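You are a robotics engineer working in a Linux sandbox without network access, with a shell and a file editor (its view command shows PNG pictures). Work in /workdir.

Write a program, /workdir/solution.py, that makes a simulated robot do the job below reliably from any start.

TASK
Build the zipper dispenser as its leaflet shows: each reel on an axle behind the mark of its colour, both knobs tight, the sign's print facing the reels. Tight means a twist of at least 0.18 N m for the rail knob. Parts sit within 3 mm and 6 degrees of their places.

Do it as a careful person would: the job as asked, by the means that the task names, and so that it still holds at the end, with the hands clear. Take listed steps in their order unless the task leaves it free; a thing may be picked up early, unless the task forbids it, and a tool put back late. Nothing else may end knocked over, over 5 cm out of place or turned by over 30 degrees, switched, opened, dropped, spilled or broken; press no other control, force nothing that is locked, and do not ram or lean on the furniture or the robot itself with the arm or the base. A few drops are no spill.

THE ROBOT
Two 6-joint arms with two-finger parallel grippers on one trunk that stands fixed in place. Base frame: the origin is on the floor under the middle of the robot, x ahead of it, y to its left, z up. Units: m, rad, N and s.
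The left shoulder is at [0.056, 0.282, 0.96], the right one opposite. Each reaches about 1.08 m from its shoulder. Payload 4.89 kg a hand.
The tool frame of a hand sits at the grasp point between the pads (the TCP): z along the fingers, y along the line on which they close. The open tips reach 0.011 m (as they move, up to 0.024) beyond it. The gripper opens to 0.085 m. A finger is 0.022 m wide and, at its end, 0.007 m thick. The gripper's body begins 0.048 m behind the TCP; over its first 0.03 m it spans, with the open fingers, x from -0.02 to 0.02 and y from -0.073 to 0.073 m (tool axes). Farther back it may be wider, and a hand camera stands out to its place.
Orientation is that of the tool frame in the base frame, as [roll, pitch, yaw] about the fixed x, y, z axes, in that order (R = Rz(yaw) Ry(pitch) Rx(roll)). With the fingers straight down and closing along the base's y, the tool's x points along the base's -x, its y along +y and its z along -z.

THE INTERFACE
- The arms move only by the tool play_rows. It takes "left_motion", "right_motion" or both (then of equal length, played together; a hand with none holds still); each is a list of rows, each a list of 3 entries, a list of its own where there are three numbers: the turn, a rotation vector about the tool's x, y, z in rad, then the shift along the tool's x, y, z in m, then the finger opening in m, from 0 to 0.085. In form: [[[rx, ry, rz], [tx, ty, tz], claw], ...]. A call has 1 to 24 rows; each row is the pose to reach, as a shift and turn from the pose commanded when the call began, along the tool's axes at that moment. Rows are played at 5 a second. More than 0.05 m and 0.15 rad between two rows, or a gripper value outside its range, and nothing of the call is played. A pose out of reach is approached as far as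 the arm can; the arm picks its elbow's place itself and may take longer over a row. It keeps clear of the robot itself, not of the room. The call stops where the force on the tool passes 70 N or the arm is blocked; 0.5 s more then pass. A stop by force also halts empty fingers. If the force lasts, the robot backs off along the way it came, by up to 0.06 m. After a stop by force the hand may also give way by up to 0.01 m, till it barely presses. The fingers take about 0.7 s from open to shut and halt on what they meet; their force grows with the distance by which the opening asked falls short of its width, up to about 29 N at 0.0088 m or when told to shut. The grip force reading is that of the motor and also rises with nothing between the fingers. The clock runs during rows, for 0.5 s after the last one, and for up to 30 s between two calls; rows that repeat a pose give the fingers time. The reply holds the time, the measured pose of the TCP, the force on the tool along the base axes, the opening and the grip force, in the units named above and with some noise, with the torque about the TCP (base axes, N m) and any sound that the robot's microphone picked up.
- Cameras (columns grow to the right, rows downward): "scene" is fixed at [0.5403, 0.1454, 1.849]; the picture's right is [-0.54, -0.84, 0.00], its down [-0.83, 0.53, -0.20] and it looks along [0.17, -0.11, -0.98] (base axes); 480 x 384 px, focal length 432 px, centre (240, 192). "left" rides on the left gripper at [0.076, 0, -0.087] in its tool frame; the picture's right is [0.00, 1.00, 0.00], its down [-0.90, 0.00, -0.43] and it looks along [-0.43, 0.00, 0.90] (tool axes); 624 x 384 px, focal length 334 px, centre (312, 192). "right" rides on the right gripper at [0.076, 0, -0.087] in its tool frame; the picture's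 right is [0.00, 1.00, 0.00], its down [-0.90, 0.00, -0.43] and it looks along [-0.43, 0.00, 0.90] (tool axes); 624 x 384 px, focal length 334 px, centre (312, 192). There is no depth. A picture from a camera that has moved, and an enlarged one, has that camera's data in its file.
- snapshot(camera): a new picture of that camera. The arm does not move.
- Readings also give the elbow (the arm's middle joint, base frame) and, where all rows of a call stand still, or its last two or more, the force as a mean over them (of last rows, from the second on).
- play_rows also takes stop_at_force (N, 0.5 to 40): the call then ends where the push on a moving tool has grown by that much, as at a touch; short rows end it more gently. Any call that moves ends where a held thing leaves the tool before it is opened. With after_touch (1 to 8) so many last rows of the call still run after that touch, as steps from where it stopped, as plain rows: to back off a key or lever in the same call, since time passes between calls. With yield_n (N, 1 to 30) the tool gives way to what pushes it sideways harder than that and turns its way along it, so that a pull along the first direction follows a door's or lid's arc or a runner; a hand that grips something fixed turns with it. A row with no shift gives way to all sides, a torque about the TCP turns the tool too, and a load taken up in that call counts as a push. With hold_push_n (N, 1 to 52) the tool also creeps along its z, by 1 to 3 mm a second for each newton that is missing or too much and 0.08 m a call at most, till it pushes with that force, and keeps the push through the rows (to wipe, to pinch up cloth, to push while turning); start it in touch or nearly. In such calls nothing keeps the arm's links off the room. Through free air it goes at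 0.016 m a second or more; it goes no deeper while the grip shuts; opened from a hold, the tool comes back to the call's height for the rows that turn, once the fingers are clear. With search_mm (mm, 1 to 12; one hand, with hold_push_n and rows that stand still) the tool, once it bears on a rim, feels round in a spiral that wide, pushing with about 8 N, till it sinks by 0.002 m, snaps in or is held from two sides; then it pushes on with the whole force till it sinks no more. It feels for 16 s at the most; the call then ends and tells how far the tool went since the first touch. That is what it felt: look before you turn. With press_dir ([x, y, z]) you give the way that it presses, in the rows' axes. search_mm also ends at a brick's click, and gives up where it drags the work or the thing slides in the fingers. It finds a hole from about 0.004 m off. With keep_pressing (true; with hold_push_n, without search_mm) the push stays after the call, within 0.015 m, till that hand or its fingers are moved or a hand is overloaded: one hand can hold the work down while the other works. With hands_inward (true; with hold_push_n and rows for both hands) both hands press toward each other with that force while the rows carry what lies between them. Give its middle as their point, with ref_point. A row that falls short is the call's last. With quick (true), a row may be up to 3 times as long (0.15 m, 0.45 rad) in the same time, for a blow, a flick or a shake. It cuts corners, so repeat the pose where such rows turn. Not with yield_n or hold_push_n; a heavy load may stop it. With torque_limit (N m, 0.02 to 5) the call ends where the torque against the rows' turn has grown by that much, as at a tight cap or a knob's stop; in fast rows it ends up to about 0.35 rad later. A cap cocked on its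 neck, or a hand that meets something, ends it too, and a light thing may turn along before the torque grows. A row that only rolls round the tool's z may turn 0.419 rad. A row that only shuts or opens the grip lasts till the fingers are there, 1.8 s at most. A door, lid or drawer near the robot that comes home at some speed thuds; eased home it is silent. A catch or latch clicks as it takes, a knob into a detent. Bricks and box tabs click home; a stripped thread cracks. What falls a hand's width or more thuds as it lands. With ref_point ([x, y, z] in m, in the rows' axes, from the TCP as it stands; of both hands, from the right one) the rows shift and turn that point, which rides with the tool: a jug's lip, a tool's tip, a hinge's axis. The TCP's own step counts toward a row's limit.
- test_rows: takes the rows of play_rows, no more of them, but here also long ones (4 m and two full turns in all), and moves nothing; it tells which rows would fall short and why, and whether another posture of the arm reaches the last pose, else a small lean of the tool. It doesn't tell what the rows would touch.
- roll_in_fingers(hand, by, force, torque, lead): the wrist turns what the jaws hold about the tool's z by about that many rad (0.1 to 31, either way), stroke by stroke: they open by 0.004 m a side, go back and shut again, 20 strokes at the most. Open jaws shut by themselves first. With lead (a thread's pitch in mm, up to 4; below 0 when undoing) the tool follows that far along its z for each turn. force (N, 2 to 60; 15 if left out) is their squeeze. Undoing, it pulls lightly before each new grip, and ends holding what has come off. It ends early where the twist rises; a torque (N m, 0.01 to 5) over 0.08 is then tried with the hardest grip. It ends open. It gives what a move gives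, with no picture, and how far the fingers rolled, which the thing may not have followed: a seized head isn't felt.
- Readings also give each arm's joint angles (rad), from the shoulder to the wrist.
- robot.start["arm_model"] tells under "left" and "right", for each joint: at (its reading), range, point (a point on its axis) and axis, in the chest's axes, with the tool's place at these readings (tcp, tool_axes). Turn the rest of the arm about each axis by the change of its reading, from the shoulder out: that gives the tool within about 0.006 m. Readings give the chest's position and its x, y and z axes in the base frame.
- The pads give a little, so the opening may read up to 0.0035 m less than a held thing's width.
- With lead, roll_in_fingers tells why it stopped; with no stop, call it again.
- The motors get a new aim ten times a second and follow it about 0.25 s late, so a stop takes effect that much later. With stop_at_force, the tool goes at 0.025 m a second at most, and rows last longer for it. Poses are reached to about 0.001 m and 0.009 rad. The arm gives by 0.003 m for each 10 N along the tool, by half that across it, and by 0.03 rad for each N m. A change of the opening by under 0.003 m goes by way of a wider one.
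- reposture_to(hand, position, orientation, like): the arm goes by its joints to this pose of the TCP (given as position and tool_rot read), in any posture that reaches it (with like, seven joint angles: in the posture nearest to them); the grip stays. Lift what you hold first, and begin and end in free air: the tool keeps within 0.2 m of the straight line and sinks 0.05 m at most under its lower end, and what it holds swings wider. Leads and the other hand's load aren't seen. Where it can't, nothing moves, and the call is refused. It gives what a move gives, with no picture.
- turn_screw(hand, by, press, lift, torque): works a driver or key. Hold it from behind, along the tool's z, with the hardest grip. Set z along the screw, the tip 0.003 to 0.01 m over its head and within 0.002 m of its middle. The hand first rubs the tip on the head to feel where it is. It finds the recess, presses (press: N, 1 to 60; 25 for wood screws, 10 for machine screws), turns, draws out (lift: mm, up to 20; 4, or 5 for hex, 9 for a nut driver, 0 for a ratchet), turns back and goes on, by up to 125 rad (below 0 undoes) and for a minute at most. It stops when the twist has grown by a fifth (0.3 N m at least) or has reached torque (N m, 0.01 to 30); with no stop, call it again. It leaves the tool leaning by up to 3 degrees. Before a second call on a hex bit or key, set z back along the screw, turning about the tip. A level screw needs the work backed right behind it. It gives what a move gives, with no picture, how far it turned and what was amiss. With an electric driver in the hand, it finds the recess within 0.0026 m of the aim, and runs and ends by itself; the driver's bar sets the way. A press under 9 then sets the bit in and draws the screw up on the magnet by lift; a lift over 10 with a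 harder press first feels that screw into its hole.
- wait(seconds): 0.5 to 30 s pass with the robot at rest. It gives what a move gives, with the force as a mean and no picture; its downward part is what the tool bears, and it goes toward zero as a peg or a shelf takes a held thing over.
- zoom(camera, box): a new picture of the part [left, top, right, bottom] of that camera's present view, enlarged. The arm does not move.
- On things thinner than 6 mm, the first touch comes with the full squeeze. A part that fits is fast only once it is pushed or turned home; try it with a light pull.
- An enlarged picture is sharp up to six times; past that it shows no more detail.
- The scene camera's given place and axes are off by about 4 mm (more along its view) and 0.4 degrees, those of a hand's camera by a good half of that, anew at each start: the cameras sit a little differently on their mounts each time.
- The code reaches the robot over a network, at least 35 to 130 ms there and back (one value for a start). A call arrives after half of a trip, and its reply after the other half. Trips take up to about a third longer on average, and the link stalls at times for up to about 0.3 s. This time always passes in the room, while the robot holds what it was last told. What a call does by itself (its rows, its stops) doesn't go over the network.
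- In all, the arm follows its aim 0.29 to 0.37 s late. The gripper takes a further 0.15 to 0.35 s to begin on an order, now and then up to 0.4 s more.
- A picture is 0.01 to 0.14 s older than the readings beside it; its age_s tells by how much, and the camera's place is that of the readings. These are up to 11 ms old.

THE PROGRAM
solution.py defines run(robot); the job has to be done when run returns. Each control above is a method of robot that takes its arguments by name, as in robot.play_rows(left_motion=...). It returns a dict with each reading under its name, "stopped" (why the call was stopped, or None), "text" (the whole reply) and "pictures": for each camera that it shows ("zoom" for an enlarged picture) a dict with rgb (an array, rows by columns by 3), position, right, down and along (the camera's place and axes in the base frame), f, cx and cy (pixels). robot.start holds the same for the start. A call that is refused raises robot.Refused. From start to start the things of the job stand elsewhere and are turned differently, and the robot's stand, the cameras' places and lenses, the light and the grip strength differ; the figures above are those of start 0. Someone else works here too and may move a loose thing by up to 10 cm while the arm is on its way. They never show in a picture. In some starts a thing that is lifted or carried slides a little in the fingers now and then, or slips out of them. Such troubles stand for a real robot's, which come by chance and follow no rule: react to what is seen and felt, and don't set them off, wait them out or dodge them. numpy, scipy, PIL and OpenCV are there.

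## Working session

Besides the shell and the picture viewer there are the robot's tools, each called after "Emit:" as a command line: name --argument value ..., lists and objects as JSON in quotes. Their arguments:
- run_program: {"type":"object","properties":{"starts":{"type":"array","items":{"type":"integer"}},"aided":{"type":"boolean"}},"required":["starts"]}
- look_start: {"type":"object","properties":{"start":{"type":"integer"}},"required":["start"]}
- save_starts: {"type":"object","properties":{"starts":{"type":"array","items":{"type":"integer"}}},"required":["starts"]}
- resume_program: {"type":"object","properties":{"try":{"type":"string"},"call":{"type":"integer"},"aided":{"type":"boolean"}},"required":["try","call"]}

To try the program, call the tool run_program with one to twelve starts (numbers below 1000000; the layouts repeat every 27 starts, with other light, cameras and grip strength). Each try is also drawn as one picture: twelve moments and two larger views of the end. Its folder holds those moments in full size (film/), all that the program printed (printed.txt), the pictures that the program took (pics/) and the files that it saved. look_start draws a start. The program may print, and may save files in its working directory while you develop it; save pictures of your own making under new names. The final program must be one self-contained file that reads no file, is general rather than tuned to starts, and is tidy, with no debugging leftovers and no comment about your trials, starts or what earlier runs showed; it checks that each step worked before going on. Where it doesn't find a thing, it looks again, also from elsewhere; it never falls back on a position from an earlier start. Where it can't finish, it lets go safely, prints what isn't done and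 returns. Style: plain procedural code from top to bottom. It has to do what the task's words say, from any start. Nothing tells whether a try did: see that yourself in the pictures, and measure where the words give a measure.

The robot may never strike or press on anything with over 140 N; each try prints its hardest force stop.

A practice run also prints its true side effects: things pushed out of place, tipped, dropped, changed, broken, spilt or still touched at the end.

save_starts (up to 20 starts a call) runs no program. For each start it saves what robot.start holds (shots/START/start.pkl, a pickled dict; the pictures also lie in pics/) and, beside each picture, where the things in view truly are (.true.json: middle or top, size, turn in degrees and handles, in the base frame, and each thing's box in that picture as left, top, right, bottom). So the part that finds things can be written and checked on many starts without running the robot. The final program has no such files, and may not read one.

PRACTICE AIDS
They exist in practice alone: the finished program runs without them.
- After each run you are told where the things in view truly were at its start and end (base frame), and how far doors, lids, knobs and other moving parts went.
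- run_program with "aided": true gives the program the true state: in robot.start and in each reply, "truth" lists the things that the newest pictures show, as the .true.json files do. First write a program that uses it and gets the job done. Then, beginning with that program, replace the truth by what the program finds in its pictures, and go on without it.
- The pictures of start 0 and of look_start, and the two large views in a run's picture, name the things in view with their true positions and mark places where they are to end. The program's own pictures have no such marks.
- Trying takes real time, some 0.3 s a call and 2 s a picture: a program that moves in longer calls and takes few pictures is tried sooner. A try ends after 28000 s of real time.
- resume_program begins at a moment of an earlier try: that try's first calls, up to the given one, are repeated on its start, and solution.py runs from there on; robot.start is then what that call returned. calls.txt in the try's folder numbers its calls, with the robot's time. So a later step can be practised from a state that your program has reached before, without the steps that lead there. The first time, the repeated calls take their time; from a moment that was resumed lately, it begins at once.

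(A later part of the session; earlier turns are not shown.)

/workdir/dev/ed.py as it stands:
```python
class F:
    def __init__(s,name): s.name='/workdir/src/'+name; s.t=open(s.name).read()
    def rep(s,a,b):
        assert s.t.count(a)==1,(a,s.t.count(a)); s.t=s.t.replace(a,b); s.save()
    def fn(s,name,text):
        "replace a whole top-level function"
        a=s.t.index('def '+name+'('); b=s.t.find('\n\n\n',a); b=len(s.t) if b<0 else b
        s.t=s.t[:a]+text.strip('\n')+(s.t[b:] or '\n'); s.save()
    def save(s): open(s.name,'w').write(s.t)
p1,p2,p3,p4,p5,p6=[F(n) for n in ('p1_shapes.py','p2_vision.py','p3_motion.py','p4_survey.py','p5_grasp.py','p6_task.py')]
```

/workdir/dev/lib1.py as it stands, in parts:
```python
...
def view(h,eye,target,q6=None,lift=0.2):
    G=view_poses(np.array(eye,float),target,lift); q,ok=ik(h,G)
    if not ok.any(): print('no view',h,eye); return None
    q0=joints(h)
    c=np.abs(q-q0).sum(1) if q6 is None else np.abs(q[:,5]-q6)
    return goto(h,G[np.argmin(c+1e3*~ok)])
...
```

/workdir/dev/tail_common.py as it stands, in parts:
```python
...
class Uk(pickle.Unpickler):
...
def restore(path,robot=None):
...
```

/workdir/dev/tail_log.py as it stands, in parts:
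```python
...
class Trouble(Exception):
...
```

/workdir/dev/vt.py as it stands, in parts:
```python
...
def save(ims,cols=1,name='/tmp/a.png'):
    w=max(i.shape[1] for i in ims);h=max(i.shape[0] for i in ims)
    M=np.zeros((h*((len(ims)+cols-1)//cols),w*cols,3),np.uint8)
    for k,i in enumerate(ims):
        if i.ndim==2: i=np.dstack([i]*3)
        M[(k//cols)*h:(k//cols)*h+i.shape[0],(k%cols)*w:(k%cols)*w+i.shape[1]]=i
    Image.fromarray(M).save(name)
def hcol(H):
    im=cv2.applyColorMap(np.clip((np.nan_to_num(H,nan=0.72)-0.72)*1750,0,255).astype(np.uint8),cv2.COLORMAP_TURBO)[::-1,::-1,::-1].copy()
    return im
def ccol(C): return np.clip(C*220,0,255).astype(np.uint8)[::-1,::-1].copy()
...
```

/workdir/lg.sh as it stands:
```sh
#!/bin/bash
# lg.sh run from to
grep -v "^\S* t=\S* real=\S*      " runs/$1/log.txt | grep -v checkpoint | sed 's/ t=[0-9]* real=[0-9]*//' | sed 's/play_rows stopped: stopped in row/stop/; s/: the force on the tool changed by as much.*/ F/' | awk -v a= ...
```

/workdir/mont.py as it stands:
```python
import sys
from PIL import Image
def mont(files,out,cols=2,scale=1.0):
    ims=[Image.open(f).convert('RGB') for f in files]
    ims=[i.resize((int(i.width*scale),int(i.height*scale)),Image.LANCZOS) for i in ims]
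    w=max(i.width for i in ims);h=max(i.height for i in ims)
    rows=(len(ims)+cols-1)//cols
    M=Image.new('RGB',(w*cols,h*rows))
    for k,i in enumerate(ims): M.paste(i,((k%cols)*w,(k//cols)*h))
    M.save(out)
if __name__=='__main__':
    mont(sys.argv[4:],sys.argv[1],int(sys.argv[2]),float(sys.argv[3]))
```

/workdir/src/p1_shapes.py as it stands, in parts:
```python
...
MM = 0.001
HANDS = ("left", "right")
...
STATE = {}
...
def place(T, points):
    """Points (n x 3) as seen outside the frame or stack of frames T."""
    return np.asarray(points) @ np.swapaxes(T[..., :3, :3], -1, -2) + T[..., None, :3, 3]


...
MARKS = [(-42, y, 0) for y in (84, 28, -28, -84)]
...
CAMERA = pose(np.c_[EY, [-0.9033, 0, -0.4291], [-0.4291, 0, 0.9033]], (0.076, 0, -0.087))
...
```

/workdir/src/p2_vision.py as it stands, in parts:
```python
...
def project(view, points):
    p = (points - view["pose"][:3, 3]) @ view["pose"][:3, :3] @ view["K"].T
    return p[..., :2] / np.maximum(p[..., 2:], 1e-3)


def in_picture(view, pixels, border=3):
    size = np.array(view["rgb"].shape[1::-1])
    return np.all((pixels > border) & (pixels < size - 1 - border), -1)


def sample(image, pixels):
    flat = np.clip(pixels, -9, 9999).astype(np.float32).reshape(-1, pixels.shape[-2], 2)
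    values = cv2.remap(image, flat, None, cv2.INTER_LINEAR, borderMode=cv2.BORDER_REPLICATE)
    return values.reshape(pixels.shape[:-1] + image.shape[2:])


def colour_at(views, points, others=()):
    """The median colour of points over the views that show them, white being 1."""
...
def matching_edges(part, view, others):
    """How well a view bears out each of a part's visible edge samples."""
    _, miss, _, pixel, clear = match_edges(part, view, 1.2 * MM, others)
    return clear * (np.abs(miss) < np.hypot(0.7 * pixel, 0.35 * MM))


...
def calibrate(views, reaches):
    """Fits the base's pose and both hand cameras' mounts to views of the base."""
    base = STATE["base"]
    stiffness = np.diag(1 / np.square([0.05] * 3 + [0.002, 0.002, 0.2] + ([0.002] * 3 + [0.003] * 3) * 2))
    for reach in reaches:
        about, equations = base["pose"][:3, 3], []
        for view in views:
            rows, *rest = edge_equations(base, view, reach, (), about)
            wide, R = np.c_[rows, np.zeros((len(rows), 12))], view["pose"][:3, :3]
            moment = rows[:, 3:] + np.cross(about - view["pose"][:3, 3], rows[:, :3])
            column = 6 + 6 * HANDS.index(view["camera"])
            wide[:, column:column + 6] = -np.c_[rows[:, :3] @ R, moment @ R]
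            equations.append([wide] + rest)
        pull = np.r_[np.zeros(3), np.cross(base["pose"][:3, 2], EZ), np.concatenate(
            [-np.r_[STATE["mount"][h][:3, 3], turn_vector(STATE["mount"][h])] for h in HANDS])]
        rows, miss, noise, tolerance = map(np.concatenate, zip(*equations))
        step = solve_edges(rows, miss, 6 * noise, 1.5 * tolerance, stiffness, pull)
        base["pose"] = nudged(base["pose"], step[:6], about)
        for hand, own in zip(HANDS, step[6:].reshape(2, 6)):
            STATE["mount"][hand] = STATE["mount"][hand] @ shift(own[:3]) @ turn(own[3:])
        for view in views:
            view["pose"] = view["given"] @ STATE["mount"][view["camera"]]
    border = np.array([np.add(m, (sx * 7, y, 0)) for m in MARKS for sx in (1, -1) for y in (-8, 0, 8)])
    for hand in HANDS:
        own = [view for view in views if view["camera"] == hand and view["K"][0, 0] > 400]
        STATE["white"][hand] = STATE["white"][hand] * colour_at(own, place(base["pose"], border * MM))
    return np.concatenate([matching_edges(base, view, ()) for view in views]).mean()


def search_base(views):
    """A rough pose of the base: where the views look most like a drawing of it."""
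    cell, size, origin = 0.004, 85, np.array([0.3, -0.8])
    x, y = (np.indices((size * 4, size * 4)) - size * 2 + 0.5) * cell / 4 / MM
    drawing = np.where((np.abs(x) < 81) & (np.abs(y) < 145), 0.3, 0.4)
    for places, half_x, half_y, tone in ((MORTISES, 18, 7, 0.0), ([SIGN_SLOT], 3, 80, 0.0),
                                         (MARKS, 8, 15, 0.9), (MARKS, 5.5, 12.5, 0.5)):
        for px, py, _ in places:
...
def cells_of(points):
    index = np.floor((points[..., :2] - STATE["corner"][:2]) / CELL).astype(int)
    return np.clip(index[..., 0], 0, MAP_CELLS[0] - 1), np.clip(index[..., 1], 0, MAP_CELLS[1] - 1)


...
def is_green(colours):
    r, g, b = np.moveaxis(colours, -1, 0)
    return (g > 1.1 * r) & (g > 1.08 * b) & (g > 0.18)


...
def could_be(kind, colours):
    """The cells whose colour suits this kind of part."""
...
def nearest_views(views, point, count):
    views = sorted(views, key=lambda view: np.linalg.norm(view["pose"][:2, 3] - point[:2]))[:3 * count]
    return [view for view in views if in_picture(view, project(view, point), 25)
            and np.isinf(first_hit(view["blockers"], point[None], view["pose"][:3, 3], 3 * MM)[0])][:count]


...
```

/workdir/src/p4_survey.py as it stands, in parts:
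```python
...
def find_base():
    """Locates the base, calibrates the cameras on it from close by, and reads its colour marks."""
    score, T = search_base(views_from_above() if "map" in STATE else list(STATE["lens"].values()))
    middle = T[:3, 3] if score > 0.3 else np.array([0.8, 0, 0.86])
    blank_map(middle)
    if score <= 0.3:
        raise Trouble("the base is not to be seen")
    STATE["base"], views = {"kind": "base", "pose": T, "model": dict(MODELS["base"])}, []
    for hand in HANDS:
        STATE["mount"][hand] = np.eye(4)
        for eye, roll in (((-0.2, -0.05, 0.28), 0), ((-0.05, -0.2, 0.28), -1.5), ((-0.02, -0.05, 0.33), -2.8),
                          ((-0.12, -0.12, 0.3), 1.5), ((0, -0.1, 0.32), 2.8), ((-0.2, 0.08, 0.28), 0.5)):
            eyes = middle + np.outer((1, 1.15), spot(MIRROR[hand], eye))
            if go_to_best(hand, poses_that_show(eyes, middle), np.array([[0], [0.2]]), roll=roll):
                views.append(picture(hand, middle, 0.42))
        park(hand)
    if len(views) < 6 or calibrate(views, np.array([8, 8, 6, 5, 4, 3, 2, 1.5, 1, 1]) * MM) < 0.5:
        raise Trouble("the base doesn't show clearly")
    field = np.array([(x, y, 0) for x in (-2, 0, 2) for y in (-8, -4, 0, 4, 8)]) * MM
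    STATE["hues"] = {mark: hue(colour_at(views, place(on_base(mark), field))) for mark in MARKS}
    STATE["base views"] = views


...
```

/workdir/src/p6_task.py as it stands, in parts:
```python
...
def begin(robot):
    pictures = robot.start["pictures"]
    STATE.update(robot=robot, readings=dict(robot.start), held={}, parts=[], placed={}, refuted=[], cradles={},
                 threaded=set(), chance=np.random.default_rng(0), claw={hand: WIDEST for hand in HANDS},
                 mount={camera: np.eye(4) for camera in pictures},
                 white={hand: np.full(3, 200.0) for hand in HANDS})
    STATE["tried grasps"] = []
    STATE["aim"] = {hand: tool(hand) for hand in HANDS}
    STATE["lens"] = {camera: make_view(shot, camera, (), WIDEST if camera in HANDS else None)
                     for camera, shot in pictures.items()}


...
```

```bash
cd /workdir; python3 mont.py /tmp/a.png 1 1.0 runs/027_start10/o1256_inspect_axle.jpg runs/027_start10/o1260_take_hold_axle.jpg; python3 mont.py /tmp/b.png 1 1.0 runs/027_start16/o1244_inspect_axle.jpg runs/027_start16/o1249_take_hold_axle.jpg; sed -n 210,275p src/p1_shapes.py; sed -n 1258,1268p runs/027_start10/calls.txt
```

```text
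MARKS = [(-42, y, 0) for y in (84, 28, -28, -84)]
STUDS = [(-65, 128, 0), (-65, -128, 0)]
RAIL_MIDDLE, SIGN_SLOT = (-65, 0, 0), (67, 0, 0)
BASE_HEIGHT, STUD_HEIGHT, RAIL_HEIGHT, AXLE_HEIGHT, SLOT_DEPTH = 22, 24, 14, 50, 14
AXLE_LENGTH, KNOB_TORQUE = 49 * MM, 0.28

HALF_TURNS = [np.eye(4), turn(np.pi * EZ)]
END_FOR_END = [np.eye(4), turn(np.pi * EX)]
MODELS = {
    "base": {
        "solids": [box((-81, 81), (-145, 145), (-BASE_HEIGHT, 0))]
        + [cylinder(3, (0, STUD_HEIGHT), x, y) for x, y, _ in STUDS],
        "edges": np.vstack([outline(80.9, 144.9, 9), offset(outline(2.9, 80.5, 9), SIGN_SLOT)]
                           + [offset(outline(18.4, 7.4, 3.5), at) for at in MORTISES]
                           + [offset(outline(8.1, 15.1, 3.5), at) for at in MARKS]
                           + [offset(outline(5.65, 12.65, 5), at) for at in MARKS]),
        "same": [np.eye(4)], "round": False},
    "upright": {
        "solids": [box((-25, 25), (-12, 12), (0, 44)), box((-18, 18), (-7, 7), (-16, 2)),
                   box((6.5, 25), (-12, 12), (42, 66)), box((-25, -6.5), (-12, 12), (42, 66)),
                   box((-8, 8), (-1.5, 1.5), (42, 66))],
        "edges": np.vstack([edge(*line, 0.8) for line in (
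            ((25, 12, 1), (25, 12, 65), EX, EY), ((7.5, 12, 66), (24, 12, 66), EY, EZ),
            ((25, 0, 66), (25, 11, 66), EX, EZ), ((0, 12, 0), (24, 12, 0), EY, -EZ),
            ((25, 0, 0), (25, 11, 0), EX, -EZ), ((6.5, 12, 45), (6.5, 12, 65), -EX, EY),
            ((0, 12, 44), (5.5, 12, 44), EY, EZ), ((6.5, 2.5, 66), (6.5, 11, 66), -EX, EZ),
            ((0, 1.5, 66), (5.5, 1.5, 66), EY, EZ), ((18, 7, -15), (18, 7, -1), EX, EY),
            ((0, 7, -16), (17, 7, -16), EY, -EZ), ((18, 0, -16), (18, 6, -16), EX, -EZ))]),
        "same": HALF_TURNS, "round": False},
    "rail": {
        "solids": [box((-8, 8), (-118, 118), (6, 14)), box((-8, 8), (116, 140), (0, 14)),
                   box((-8, 8), (-140, -116), (0, 14))],
        "edges": np.vstack([edge((8, 0, 14), (8, 115, 14), EX, EZ, 0.5, 4),
                            edge((8, 0, 6), (8, 115, 6), EX, -EZ, 0.5, 6)]
                           + [offset(part, (0, y, 0)) for y in (128, -128) for part in (
                               block(8, 12, (0, 14), 0.5, 3.5),
                               circle(4, 14, 1, 16), circle(4, 0, -1, 16))]),
        "same": HALF_TURNS, "round": False},
    "knob": {
        "solids": [cylinder(9.5, (0, 20)), cylinder(12.2, (0, 17))],
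        "edges": np.vstack([circle(12.7, 20, 1, 48, 3.5), circle(12, 0, -1, 48, 0.1),
                            circle(3.3, 0, -1, 24), flanks(12.7, (4, 16), 8)]),
        "same": [np.eye(4)], "round": True},
    "axle": {
        "solids": [cylinder(5.6, (-24, 24))],
        "edges": np.vstack([circle(6, 24.5, 1, 20, 2), circle(6, -24.5, -1, 20, 2),
                            flanks(6, (-21, 21), 20)]),
        "same": END_FOR_END, "round": True},
    "reel": {
        "solids": [cylinder(40.4, (-13, 13)), cylinder(42, (11.5, 13)), cylinder(42, (-13, -11.5))],
        "edges": np.vstack([ring for side in (1, -1) for ring in (
            circle(42, 13 * side, side, 72, 0.3), circle(42, 11.5 * side, -side, 48, 0.1),
            circle(40.9, 2.55 * side, side, 72, 0.05), circle(24, 13 * side, side, 48),
            circle(12, 13 * side, side, 24))]),
        "same": END_FOR_END, "round": True, "face": EZ},
    "sign": {
        "solids": [box((-2.5, 2.5), (-80, 80), (0, 150))],
        "edges": np.array([row for row in block(2.5, 80, (0, 150), 0.2, 4)
                           if row[2] > 1 * MM or abs(row[1]) > 62 * MM]),
        "same": [np.eye(4)], "round": False, "face": EX},
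}


def model_of(part):
    return part.get("model", MODELS[part["kind"]])

1258 2165.7 s test_rows
1259 2169.8 s play_rows
1260 2169.9 s zoom
1261 2171.2 s play_rows
1262 2174.9 s play_rows
1263 2176.6 s play_rows
1264 2179.0 s play_rows
1265 2181.5 s play_rows
1266 2181.8 s test_rows
1267 2185.8 s play_rows
1268 2186.2 s test_rows
```

View /tmp/a.png

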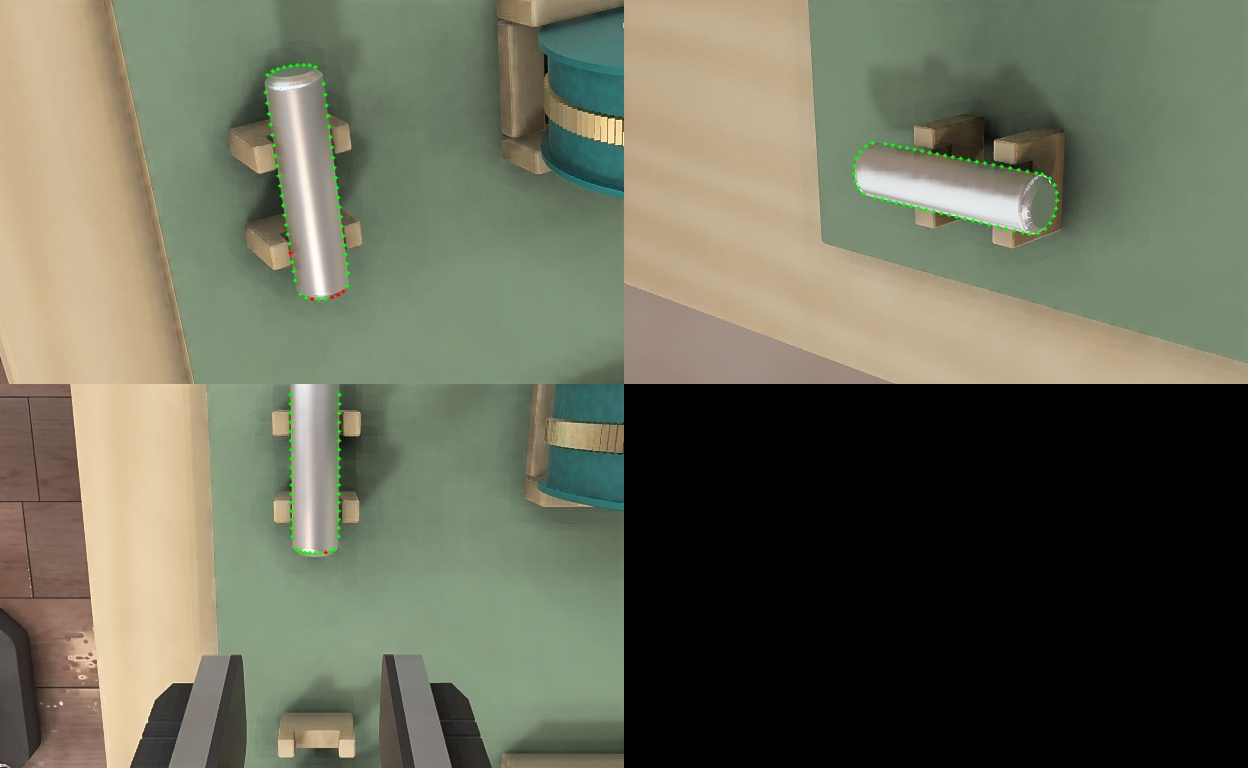

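View /tmp/b.png

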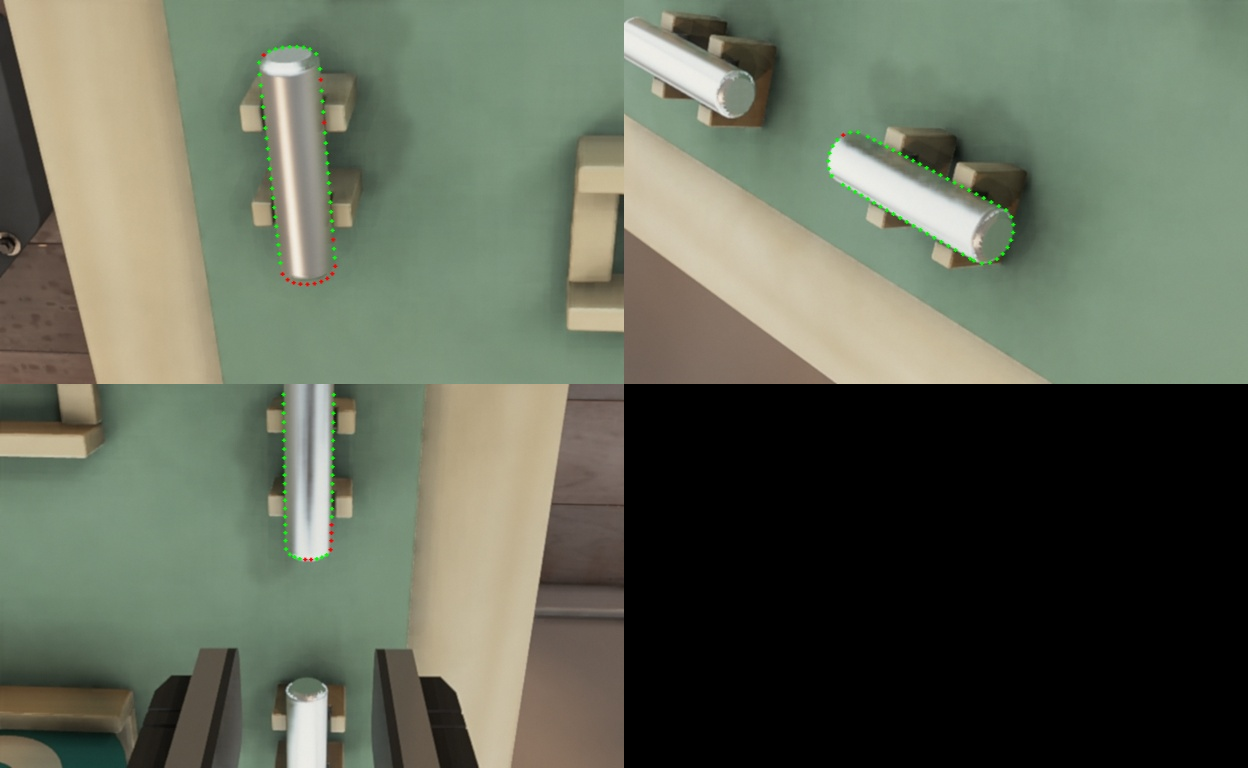

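```bash
cd /workdir; grep -a "axle" runs/027_start16/log.txt | grep -a "^\S* t=\S* real=\S*      " | sed 's/ t=[0-9]* real=[0-9]*//' | cut -c1-120; ./lg.sh 027_start16 1338 1800 150 | grep -v "wander\|plan_move\|let go\|refit"; echo; grep -a "axle" runs/027_start15/log.txt | grep -a "^\S* t=\S* real=\S*      " | sed 's/ t=[0-9]* real=[0-9]*//' | cut -c1-120; ls runs/027_start15/ck*
```

```text
[241]      axle [ 647.5 -142.2  766. ] tilt 90.0 yaw -0.1 sup 0.76 lik 0.92
[241]      axle [ 647.6 -232.3  765.4] tilt 90.6 yaw -0.1 sup 0.72 lik 0.94
[241]      axle [1070.6  274.7  905.8] tilt 89.8 yaw -0.1 sup 0.51 lik 0.78
[241]      axle [652.9 317.2 765.4] tilt 90.7 yaw 179.8 sup 0.51 lik 0.65
[241]      ? axle [1019.   -55.1  821.8] tilt 95.5 yaw -116.1 sup 0.60 lik 0.67
[241]      ? axle [1084.9  257.   883.8] tilt 90.7 yaw 0.2 sup 0.54 lik 0.72
[1075]      axle [1078.1  173.7  898.6] tilt 88.8 yaw -179.1 sup 0.62 lik 0.65
[1075]      axle [1021.6  -48.5  813.9] tilt 90.7 yaw -0.2 sup 0.60 lik 0.71
[1075]      axle [653.3 316.8 764.8] tilt 89.0 yaw -0.9 sup 0.55 lik 0.63
[1075]      axle [982.   12.1 746.6] tilt 90.5 yaw 180.0 sup 0.50 lik 0.61
[1075]      ? axle [978.7 -57.2 745.9] tilt 89.1 yaw -3.3 sup 0.58 lik 0.65
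[1075]      ? axle [981.7 -47.6 759.2] tilt 90.8 yaw 5.0 sup 0.53 lik 0.65
[1536]      axle [853.6 435.8 765.1] tilt 88.4 yaw 87.9 sup 0.59 lik 0.65
[1536]      axle [749.6 316.  763.7] tilt 90.4 yaw -151.7 sup 0.61 lik 0.66
[1536]      axle [653.7 173.  755.1] tilt 89.9 yaw 57.2 sup 0.59 lik 0.50
[1536]      ? axle [867.3 430.7 762.5] tilt 89.4 yaw 90.6 sup 0.62 lik 0.74
[1536]      ? axle [1018.2  -23.5  822.1] tilt 89.5 yaw -179.8 sup 0.56 lik 0.70
[1754]      axle [1051.8   52.7  813.2] tilt 92.6 yaw 156.0 sup 0.66 lik 0.61
[1754]      axle [657.1 171.  755.3] tilt 90.1 yaw 57.4 sup 0.63 lik 0.69
[1754]      axle [1004.2  -15.4  854. ] tilt 91.4 yaw -178.9 sup 0.66 lik 0.71
[1754]      ? axle [739.2 270.  763.7] tilt 89.5 yaw -89.8 sup 0.60 lik 0.79
[1754]      ? axle [867.2 423.7 751.5] tilt 94.6 yaw 89.8 sup 0.49 lik 0.77
[1338] ===== clear_hands ()
[1536] survey 64 cpu 101
[1536] ===== fit_reel ((-42, 28, 0),)
[1542] inspect True reel [875.3 347.7 790.3] tilt 90.0 yaw -0.1 sup 0.84 cpu 0.6
[1542]   axle_in 0.0007308180421262134
[1542] TROUBLE there is no way to the axle's ends
[1542] ===== clear_hands ()
[1544] ===== clear_hands ()
[1754] survey 66 cpu 116
[1754] ===== fit_reel ((-42, 28, 0),)
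[1760] inspect True reel [875.  347.5 790.3] tilt 90.1 yaw -0.1 sup 0.84 cpu 0.7
[1760]   axle_in 0.0007452382496447307
[1760] TROUBLE there is no way to the axle's ends
[1760] ===== clear_hands ()
[1762] ===== clear_hands ()
[1762] END 9

[244]      axle [ 696.6 -192.3  766.2] tilt 90.2 yaw -0.0 sup 0.81 lik 0.85
[244]      axle [701.8 356.9 766.6] tilt 91.0 yaw 0.0 sup 0.78 lik 0.87
[244]      axle [ 696.6 -282.5  766.5] tilt 90.7 yaw 0.0 sup 0.78 lik 0.85
[244]      axle [701.8 267.2 766.7] tilt 89.0 yaw 179.7 sup 0.76 lik 0.74
[244]      ? axle [ 760.5 -182.6  761. ] tilt 110.3 yaw -70.5 sup 0.49 lik 0.83
[244]      ? axle [901.5 386.7 757.2] tilt 89.3 yaw 89.9 sup 0.44 lik 0.54
[910]      axle [ 696.6 -192.4  766.3] tilt 90.3 yaw 0.0 sup 0.83 lik 0.84
[910]      axle [ 696.7 -282.3  766.4] tilt 90.4 yaw 0.0 sup 0.78 lik 0.85
[910]      axle [916.  348.2 762.7] tilt 90.3 yaw 89.9 sup 0.62 lik 0.79
[910]      ? axle [1051.9   45.2  841.4] tilt 95.1 yaw 39.6 sup 0.55 lik 0.81
[910]      ? axle [1072.8  139.9  840.8] tilt 74.9 yaw 176.1 sup 0.61 lik 0.51
[1185]      axle [ 696.6 -282.2  766.5] tilt 90.3 yaw -0.1 sup 0.83 lik 0.86
[1185]      axle [ 696.  -192.7  766.5] tilt 90.0 yaw -1.6 sup 0.75 lik 0.84
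[1185]      axle [1071.1  148.   849.7] tilt 86.4 yaw 172.6 sup 0.61 lik 0.56
[1185]      ? axle [902.7 347.5 764.1] tilt 90.7 yaw 87.6 sup 0.54 lik 0.76
[1185]      ? axle [916.3 380.9 765.4] tilt 89.7 yaw 90.0 sup 0.56 lik 0.70
[1587]      axle [799.  351.8 757.2] tilt 90.0 yaw 90.0 sup 0.60 lik 0.71
[1587]      ? axle [1073.3  105.7  822. ] tilt 91.5 yaw -171.3 sup 0.54 lik 0.78
[1587]      ? axle [ 761.2 -183.3  759.9] tilt 91.3 yaw -89.1 sup 0.49 lik 0.87
[1873]      axle [782.9 386.  755.3] tilt 90.3 yaw 90.1 sup 0.57 lik 0.71
[1873]      ? axle [798.4 266.6 766.4] tilt 89.6 yaw 90.2 sup 0.59 lik 0.75
[1873]      ? axle [916.  352.9 765.4] tilt 90.0 yaw 90.4 sup 0.60 lik 0.67
runs/027_start15/ck_1185_reel.pkl
runs/027_start15/ck_1269_reel.pkl
runs/027_start15/ck_1370_reel.pkl
runs/027_start15/ck_1389_clear_hands.pkl
runs/027_start15/ck_1391_clear_hands.pkl
runs/027_start15/ck_1587_reel.pkl
runs/027_start15/ck_1609_clear_hands.pkl
runs/027_start15/ck_1621_reel.pkl
runs/027_start15/ck_1646_clear_hands.pkl
runs/027_start15/ck_1655_reel.pkl
runs/027_start15/ck_1680_clear_hands.pkl
runs/027_start15/ck_1873_reel.pkl
runs/027_start15/ck_1889_clear_hands.pkl
runs/027_start15/ck_1891_clear_hands.pkl
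runs/027_start15/ck_244_upright.pkl
runs/027_start15/ck_284_upright.pkl
runs/027_start15/ck_316_upright.pkl
runs/027_start15/ck_349_upright.pkl
runs/027_start15/ck_383_upright.pkl
runs/027_start15/ck_423_rail.pkl
runs/027_start15/ck_42_clear_hands.pkl
runs/027_start15/ck_463_knob.pkl
runs/027_start15/ck_515_knob.pkl
runs/027_start15/ck_559_reel.pkl
runs/027_start15/ck_642_reel.pkl
runs/027_start15/ck_707_clear_hands.pkl
runs/027_start15/ck_711_clear_hands.pkl
runs/027_start15/ck_910_reel.pkl
runs/027_start15/ck_968_clear_hands.pkl
runs/027_start15/ck_983_clear_hands.pkl
```

```bash
cd /workdir; cat > /tmp/t1.py <<'E'
exec(open('/workdir/dev/vt.py').read())
restore('runs/027_start16/ck_241_upright.pkl')
M=STATE['map']
def crop(a,x0,x1,y0,y1):
    i0,j0=cells_of(np.array([x0,y0,0]));i1,j1=cells_of(np.array([x1,y1,0]));return a[i0:i1,j0:j1]
b=(0.6,0.92,0.25,0.5)
ims=[hcol(crop(M['heights'],*b)),ccol(crop(M['colours'],*b)),(crop(could_be('axle',M['colours']),*b)*255).astype(np.uint8)[::-1,::-1],(crop(M['known'],*b)*255).astype(np.uint8)[::-1,::-1]]
save([cv2.resize(np.ascontiguousarray(i),None,fx=2.6,fy=2.6,interpolation=cv2.INTER_NEAREST) for i in ims],4)
for p in ([0.653,0.408,0.772],[0.653,0.317,0.772],[0.6475,-0.142,0.772],[0.7,0.35,0.749]):
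    i,j=cells_of(np.array(p));print(p,M['colours'][i-2:i+3,j].round(2).tolist(),M['heights'][i-4:i+5,j]*1000)
print(STATE['white'])
vs=nearest_views(M['views'],np.array([0.653,0.408,0.766]),8);print(len(vs),[v['pose'][:3,3].round(2) for v in vs])
ims=[]
for v in vs:
    u,w=project(v,np.array([0.653,0.37,0.766])).astype(int);ims.append(cv2.resize(cv2.getRectSubPix(v['rgb'],(150,150),(float(u),float(w))),None,fx=2,fy=2))
save(ims,4,'/tmp/b.png')
E
python3 /tmp/t1.py
```

```text
[0.653, 0.408, 0.772] [[0.949999988079071, 1.1100000143051147, 1.2200000286102295], [0.949999988079071, 1.100000023841858, 1.2100000381469727], [0.8600000143051147, 1.0099999904632568, 1.1100000143051147], [0.7400000095367432, 0.8700000047683716, 0.9399999976158142], [0.6100000143051147, 0.7300000190734863, 0.7400000095367432]] [767.8 768.2 768.2 768.3 768.1 767.8 762.8 762.4 762.3]
[0.653, 0.317, 0.772] [[0.8999999761581421, 1.0199999809265137, 1.1100000143051147], [0.8600000143051147, 0.9599999785423279, 1.0399999618530273], [0.75, 0.8500000238418579, 0.9200000166893005], [0.6800000071525574, 0.7900000214576721, 0.8399999737739563], [0.5899999737739563, 0.6899999976158142, 0.699999988079071]] [767.3 767.6 767.9 767.9 767.9 766.5 764.7 762.6 761.8]
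[0.6475, -0.142, 0.772] [[0.8100000023841858, 0.7599999904632568, 0.7200000286102295], [0.8999999761581421, 0.8299999833106995, 0.7799999713897705], [0.7200000286102295, 0.6899999976158142, 0.6600000262260437], [0.6899999976158142, 0.6700000166893005, 0.6399999856948853], [0.6700000166893005, 0.6600000262260437, 0.6299999952316284]] [766.8 767.8 768.2 768.2 767.9 767.3 765.7 764.5 748.4]
[0.7, 0.35, 0.749] [[0.6499999761581421, 0.8899999856948853, 0.8299999833106995], [0.6600000262260437, 0.8999999761581421, 0.8399999737739563], [0.6600000262260437, 0.9100000262260437, 0.8500000238418579], [0.6700000166893005, 0.9100000262260437, 0.8500000238418579], [0.6600000262260437, 0.9100000262260437, 0.8500000238418579]] [754.  754.  753.8 753.6 752.5 752.1 752.6 752.7 755.6]
{'left': array([195. , 171. , 153.5]), 'right': array([232., 228., 223.])}
8 [array([0.7, 0.4, 1.1]), array([0.7, 0.3, 1.1]), array([0.6, 0.4, 1.1]), array([0.6, 0.3, 1.1]), array([0.8, 0.3, 1.1]), array([0.8, 0.4, 1.1]), array([0.7, 0.3, 1.1]), array([0.8, 0.3, 1.1])]
```

View /tmp/a.png

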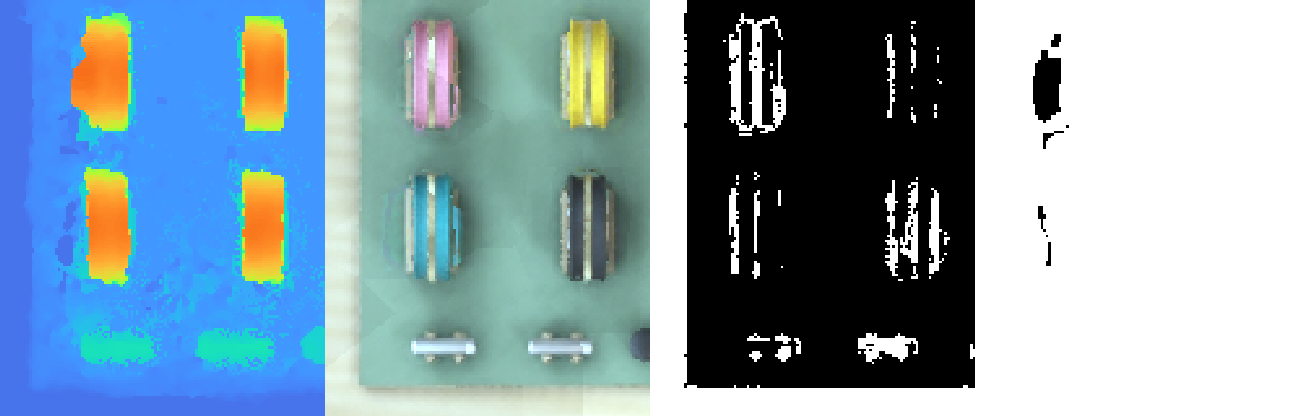

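View /tmp/b.png

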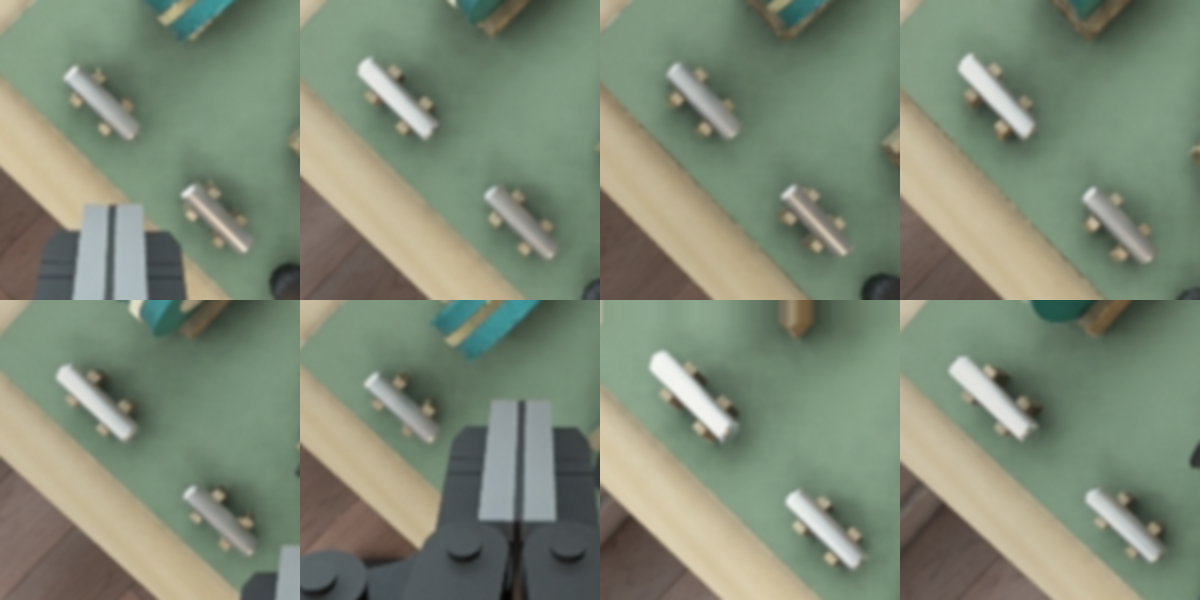

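```bash
cd /workdir; ls runs/*/ck_2[0-9][0-9]_upright.pkl | awk -F/ '{split($2,a,"_"); if(!(a[2] in s) || substr($2,1,3)>s[a[2]]) {s[a[2]]=substr($2,1,3); f[a[2]]=$0}} END{for(k in f) print f[k]}' | sort -t_ -k2.6n > /tmp/firsts.txt; cat /tmp/firsts.txt | tr '\n' ' '
cat > /tmp/t2.py <<'E'
exec(open('/workdir/dev/vt.py').read())
ims=[]
for f in open('/tmp/firsts.txt').read().split():
    Uk.memo_.clear()
    try: restore(f)
    except Exception as e: print(f,'ERR',e);continue
    base=STATE['base'];old=dict(STATE['white'])
    for hand in HANDS:
        own=[v for v in STATE['base views'] if v['camera']==hand]
        pts=place(base['pose'],np.array([np.add(m,(sx*x,y,0)) for m in MARKS for sx in (1,-1) for x in np.arange(5,9.1,0.5) for y in (-8,0,8)])*MM)
        cols=np.vstack([sample(v['rgb'],project(v,pts))[in_picture(v,project(v,pts))] for v in own]).astype(float)
        top=np.median(cols[cols.min(1)>=np.percentile(cols.min(1),85)],0)
        vs=[v for v in STATE['map']['views'] if v['camera']==hand]
        pad=np.median([np.median(sample(v['rgb'],project(dict(v,pose=CAMERA@STATE['mount'][hand]),np.array([(0.011,s*0.004,z) for s in (1,-1) for z in (0,0.005,0.01,0.015)]))),0) for v in vs],0)
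        px=np.vstack([v['rgb'][::8,::8].reshape(-1,3) for v in vs]).astype(float);felt=np.median(px[is_green(px/top)],0)
        n=lambda c:(c/c[1])[[0,2]]
        print(f.split('/')[1],hand,'old',old[hand].round(),'top',top,'| pad/old',n(pad/old[hand]),'pad/top',n(pad/top),'| felt/old',n(felt/old[hand]),'felt/top',n(felt/top),'felt/pad',n(felt/pad),'%.2f %.2f'%(felt[1]/old[hand][1],felt[1]/top[1]))
E
python3 /tmp/t2.py
```

```text
runs/020_start1/ck_226_upright.pkl runs/020_start3/ck_224_upright.pkl runs/027_start4/ck_270_upright.pkl runs/020_start7/ck_213_upright.pkl runs/020_start8/ck_224_upright.pkl runs/020_start9/ck_223_upright.pkl runs/027_start10/ck_241_upright.pkl runs/020_start11/ck_221_upright.pkl runs/027_start12/ck_270_upright.pkl runs/027_start13/ck_241_upright.pkl runs/027_start14/ck_268_upright.pkl runs/027_start15/ck_244_upright.pkl runs/027_start16/ck_241_upright.pkl 020_start1 left old [206. 202. 197.] top [220. 215. 210.] | pad/old [0.9 1.1] pad/top [0.9 1.1] | felt/old [0.8 0.9] felt/top [0.8 0.9] felt/pad [0.9 0.8] 0.53 0.50
020_start1 right old [218. 218. 219.] top [224. 225. 226.] | pad/old [0.9 1.1] pad/top [0.9 1.1] | felt/old [0.7 0.8] felt/top [0.8 0.8] felt/pad [0.8 0.8] 0.43 0.42
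020_start3 left old [226. 214. 205.] top [236. 230. 222.] | pad/old [0.9 1.1] pad/top [0.9 1.1] | felt/old [0.8 0.9] felt/top [0.8 0.9] felt/pad [0.9 0.8] 0.54 0.50
020_start3 right old [209. 205. 197.] top [221. 214. 208.] | pad/old [0.9 1.1] pad/top [0.9 1.1] | felt/old [0.7 0.8] felt/top [0.7 0.8] felt/pad [0.8 0.8] 0.43 0.42
027_start4 left old [232. 229. 228.] top [244. 240. 240.] | pad/old [0.9 1.1] pad/top [0.9 1.1] | felt/old [0.8 0.9] felt/top [0.8 0.9] felt/pad [0.9 0.8] 0.53 0.50
027_start4 right old [228. 223. 220.] top [243. 236. 234.] | pad/old [0.9 1.1] pad/top [0.9 1.1] | felt/old [0.8 0.8] felt/top [0.8 0.8] felt/pad [0.8 0.8] 0.47 0.44
020_start7 left old [240. 226. 214.] top [246. 235. 224.] | pad/old [0.9 1.1] pad/top [0.9 1. ] | felt/old [0.8 0.9] felt/top [0.8 0.9] felt/pad [0.9 0.8] 0.50 0.48
020_start7 right old [228. 231. 226.] top [241. 241. 238.] | pad/old [1. 1.] pad/top [0.9 1. ] | felt/old [0.7 0.8] felt/top [0.7 0.8] felt/pad [0.8 0.8] 0.43 0.41
020_start8 left old [254. 250. 238.] top [255. 254. 247.] | pad/old [1. 1.] pad/top [1. 1.] | felt/old [0.9 0.8] felt/top [0.9 0.8] felt/pad [0.9 0.8] 0.58 0.57
020_start8 right old [206. 204. 199.] top [217. 214. 212.] | pad/old [1. 1.] pad/top [1. 1.] | felt/old [0.8 0.8] felt/top [0.8 0.8] felt/pad [0.8 0.8] 0.63 0.60
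020_start9 left old [244. 242. 236.] top [245. 242. 238.] | pad/old [1. 1.] pad/top [1. 1.] | felt/old [0.8 0.9] felt/top [0.8 0.8] felt/pad [0.9 0.8] 0.55 0.55
020_start9 right old [234. 235. 227.] top [242. 240. 233.] | pad/old [1. 1.] pad/top [1. 1.] | felt/old [0.7 0.8] felt/top [0.7 0.8] felt/pad [0.8 0.8] 0.49 0.48
027_start10 left old [246. 235. 220.] top [252. 243. 230.] | pad/old [0.9 1.1] pad/top [0.9 1.1] | felt/old [0.9 0.9] felt/top [0.9 0.9] felt/pad [0.9 0.8] 0.51 0.49
027_start10 right old [226. 214. 204.] top [235. 223. 214.] | pad/old [1. 1.] pad/top [1. 1.] | felt/old [0.8 0.8] felt/top [0.8 0.8] felt/pad [0.8 0.8] 0.51 0.49
020_start11 left old [234. 232. 226.] top [247. 245. 243.] | pad/old [0.9 1. ] pad/top [0.9 1. ] | felt/old [0.8 0.9] felt/top [0.8 0.9] felt/pad [0.9 0.8] 0.62 0.59
020_start11 right old [236. 225. 219.] top [239. 230. 223.] | pad/old [1. 1.] pad/top [1. 1.] | felt/old [0.8 0.8] felt/top [0.8 0.8] felt/pad [0.8 0.8] 0.52 0.51
027_start12 left old [210. 201. 190.] top [222. 213. 206.] | pad/old [0.9 1.1] pad/top [0.9 1. ] | felt/old [0.8 0.9] felt/top [0.8 0.8] felt/pad [0.9 0.8] 0.64 0.60
027_start12 right old [244. 239. 225.] top [253. 252. 246.] | pad/old [0.9 1. ] pad/top [1. 1.] | felt/old [0.8 0.8] felt/top [0.8 0.8] felt/pad [0.8 0.8] 0.59 0.56
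027_start13 left old [240. 230. 220.] top [249. 243. 233.] | pad/old [0.9 1.1] pad/top [0.9 1.1] | felt/old [0.8 0.9] felt/top [0.8 0.9] felt/pad [0.9 0.8] 0.56 0.53
027_start13 right old [227. 215. 204.] top [238. 224. 214.] | pad/old [1.  1.1] pad/top [1.  1.1] | felt/old [0.8 0.8] felt/top [0.8 0.8] felt/pad [0.8 0.8] 0.52 0.50
027_start14 left old [223. 227. 227.] top [228. 231. 232.] | pad/old [0.9 1.1] pad/top [0.9 1.1] | felt/old [0.8 0.9] felt/top [0.8 0.9] felt/pad [0.9 0.8] 0.59 0.58
027_start14 right old [212. 204. 192.] top [226. 217. 204.] | pad/old [1.  1.1] pad/top [1.  1.1] | felt/old [0.8 0.8] felt/top [0.8 0.8] felt/pad [0.8 0.8] 0.57 0.53
027_start15 left old [219. 226. 228.] top [226. 232. 235.] | pad/old [0.9 1.1] pad/top [0.9 1.1] | felt/old [0.8 0.9] felt/top [0.8 0.9] felt/pad [0.9 0.8] 0.52 0.51
027_start15 right old [252. 254. 255.] top [254. 255. 255.] | pad/old [0.9 1.1] pad/top [0.9 1.1] | felt/old [0.7 0.8] felt/top [0.7 0.8] felt/pad [0.8 0.8] 0.52 0.52
027_start16 left old [195. 171. 154.] top [218.5 211.  200. ] | pad/old [0.8 1.1] pad/top [0.9 1.1] | felt/old [0.7 0.9] felt/top [0.8 0.9] felt/pad [0.9 0.8] 0.71 0.57
027_start16 right old [232. 228. 223.] top [232. 229. 225.] | pad/old [1. 1.] pad/top [1. 1.] | felt/old [0.8 0.8] felt/top [0.8 0.8] felt/pad [0.8 0.8] 0.49 0.48
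```

```bash
cd /workdir; cat > /tmp/e.py <<'E'
exec(open('/workdir/dev/ed.py').read())
p2.rep('''    border = np.array([np.add(m, (sx * 7, y, 0)) for m in MARKS for sx in (1, -1) for y in (-8, 0, 8)])
    for hand in HANDS:
        own = [view for view in views if view["camera"] == hand and view["K"][0, 0] > 400]
        STATE["white"][hand] = STATE["white"][hand] * colour_at(own, place(base["pose"], border * MM))
    return np.concatenate([matching_edges(base, view, ()) for view in views]).mean()
''','''    return np.concatenate([matching_edges(base, view, ()) for view in views]).mean()


def white_in(views):
    """The colour that these views give to white: the brightest along the thin borders of the base's marks."""
    across = [(side * x, y, 0) for side in (1, -1) for x in np.arange(5, 9.1, 0.5) for y in (-8, 0, 8)]
    border = place(STATE["base"]["pose"], (np.array(MARKS)[:, None] + across).reshape(-1, 3) * MM)
    colours = np.vstack([sample(view["rgb"], project(view, border)) for view in views])
    return 0.95 * np.median(colours[colours.min(1) >= np.percentile(colours.min(1), 85)], 0)
''')
p4.rep('''        raise Trouble("the base doesn't show clearly")
''','''        raise Trouble("the base doesn't show clearly")
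    STATE["white"] = {hand: white_in([view for view in views if view["camera"] == hand]) for hand in HANDS}
''')
p4.rep('''    if len(views) < 6 or calibrate(views, np.array([8, 8, 6, 5, 4, 3, 2, 1.5, 1, 1]) * MM) < 0.5:''',
'''    fewest = min(sum(view["camera"] == hand for view in views) for hand in HANDS)
    if fewest < 2 or calibrate(views, np.array([8, 8, 6, 5, 4, 3, 2, 1.5, 1, 1]) * MM) < 0.5:''')
p6.rep('''                 mount={camera: np.eye(4) for camera in pictures},
                 white={hand: np.full(3, 200.0) for hand in HANDS})''','''                 mount={camera: np.eye(4) for camera in pictures})''')
E
python3 /tmp/e.py; cat runs/027_start16/pics/$(ls runs/027_start16/pics | grep zoom.json | head -1); grep -n '"white"' src/*.py
cat > /tmp/t2.py <<'E'
exec(open('/workdir/dev/vt.py').read())
for f in open('/tmp/firsts.txt').read().split():
    Uk.memo_.clear();restore(f)
    print(f.split('/')[1],[sum(v['camera']==h for v in STATE['base views']) for h in HANDS],[white_in([v for v in STATE['base views'] if v['camera']==h]).round() for h in HANDS])
E
python3 /tmp/t2.py
```

```text
{"position": [0.5967, 0.1289, 1.0603], "right": [0.2121, 0.9771, -0.0208], "down": [0.6573, -0.1269, 0.7429], "along": [0.7231, -0.1713, -0.6691], "f": 506.1, "cx": 312.5, "cy": 290.8, "age_s": 0.039}src/p2_vision.py:45:        colours = sample(view["rgb"], pixels) / STATE["white"][view["camera"]]
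src/p2_vision.py:400:        colours[slot] = sample(view["rgb"], pixels)[better] / STATE["white"][view["camera"]]
src/p4_survey.py:52:    STATE["white"] = {hand: white_in([view for view in views if view["camera"] == hand]) for hand in HANDS}
020_start1 [6, 6] [array([209., 204., 200.]), array([213., 214., 215.])]
020_start3 [6, 6] [array([224., 218., 211.]), array([210., 203., 198.])]
027_start4 [6, 6] [array([232., 228., 228.]), array([231., 224., 222.])]
020_start7 [6, 6] [array([234., 223., 213.]), array([229., 229., 226.])]
020_start8 [6, 6] [array([242., 241., 235.]), array([206., 203., 201.])]
020_start9 [6, 6] [array([233., 230., 226.]), array([230., 228., 221.])]
027_start10 [6, 6] [array([239., 231., 218.]), array([223., 212., 203.])]
020_start11 [6, 6] [array([235., 233., 231.]), array([227., 218., 212.])]
027_start12 [6, 6] [array([211., 202., 196.]), array([240., 239., 234.])]
027_start13 [6, 6] [array([237., 231., 221.]), array([226., 213., 203.])]
027_start14 [6, 6] [array([217., 219., 220.]), array([215., 206., 194.])]
027_start15 [6, 6] [array([215., 220., 223.]), array([241., 242., 242.])]
027_start16 [6, 6] [array([208., 200., 190.]), array([220., 218., 214.])]
```

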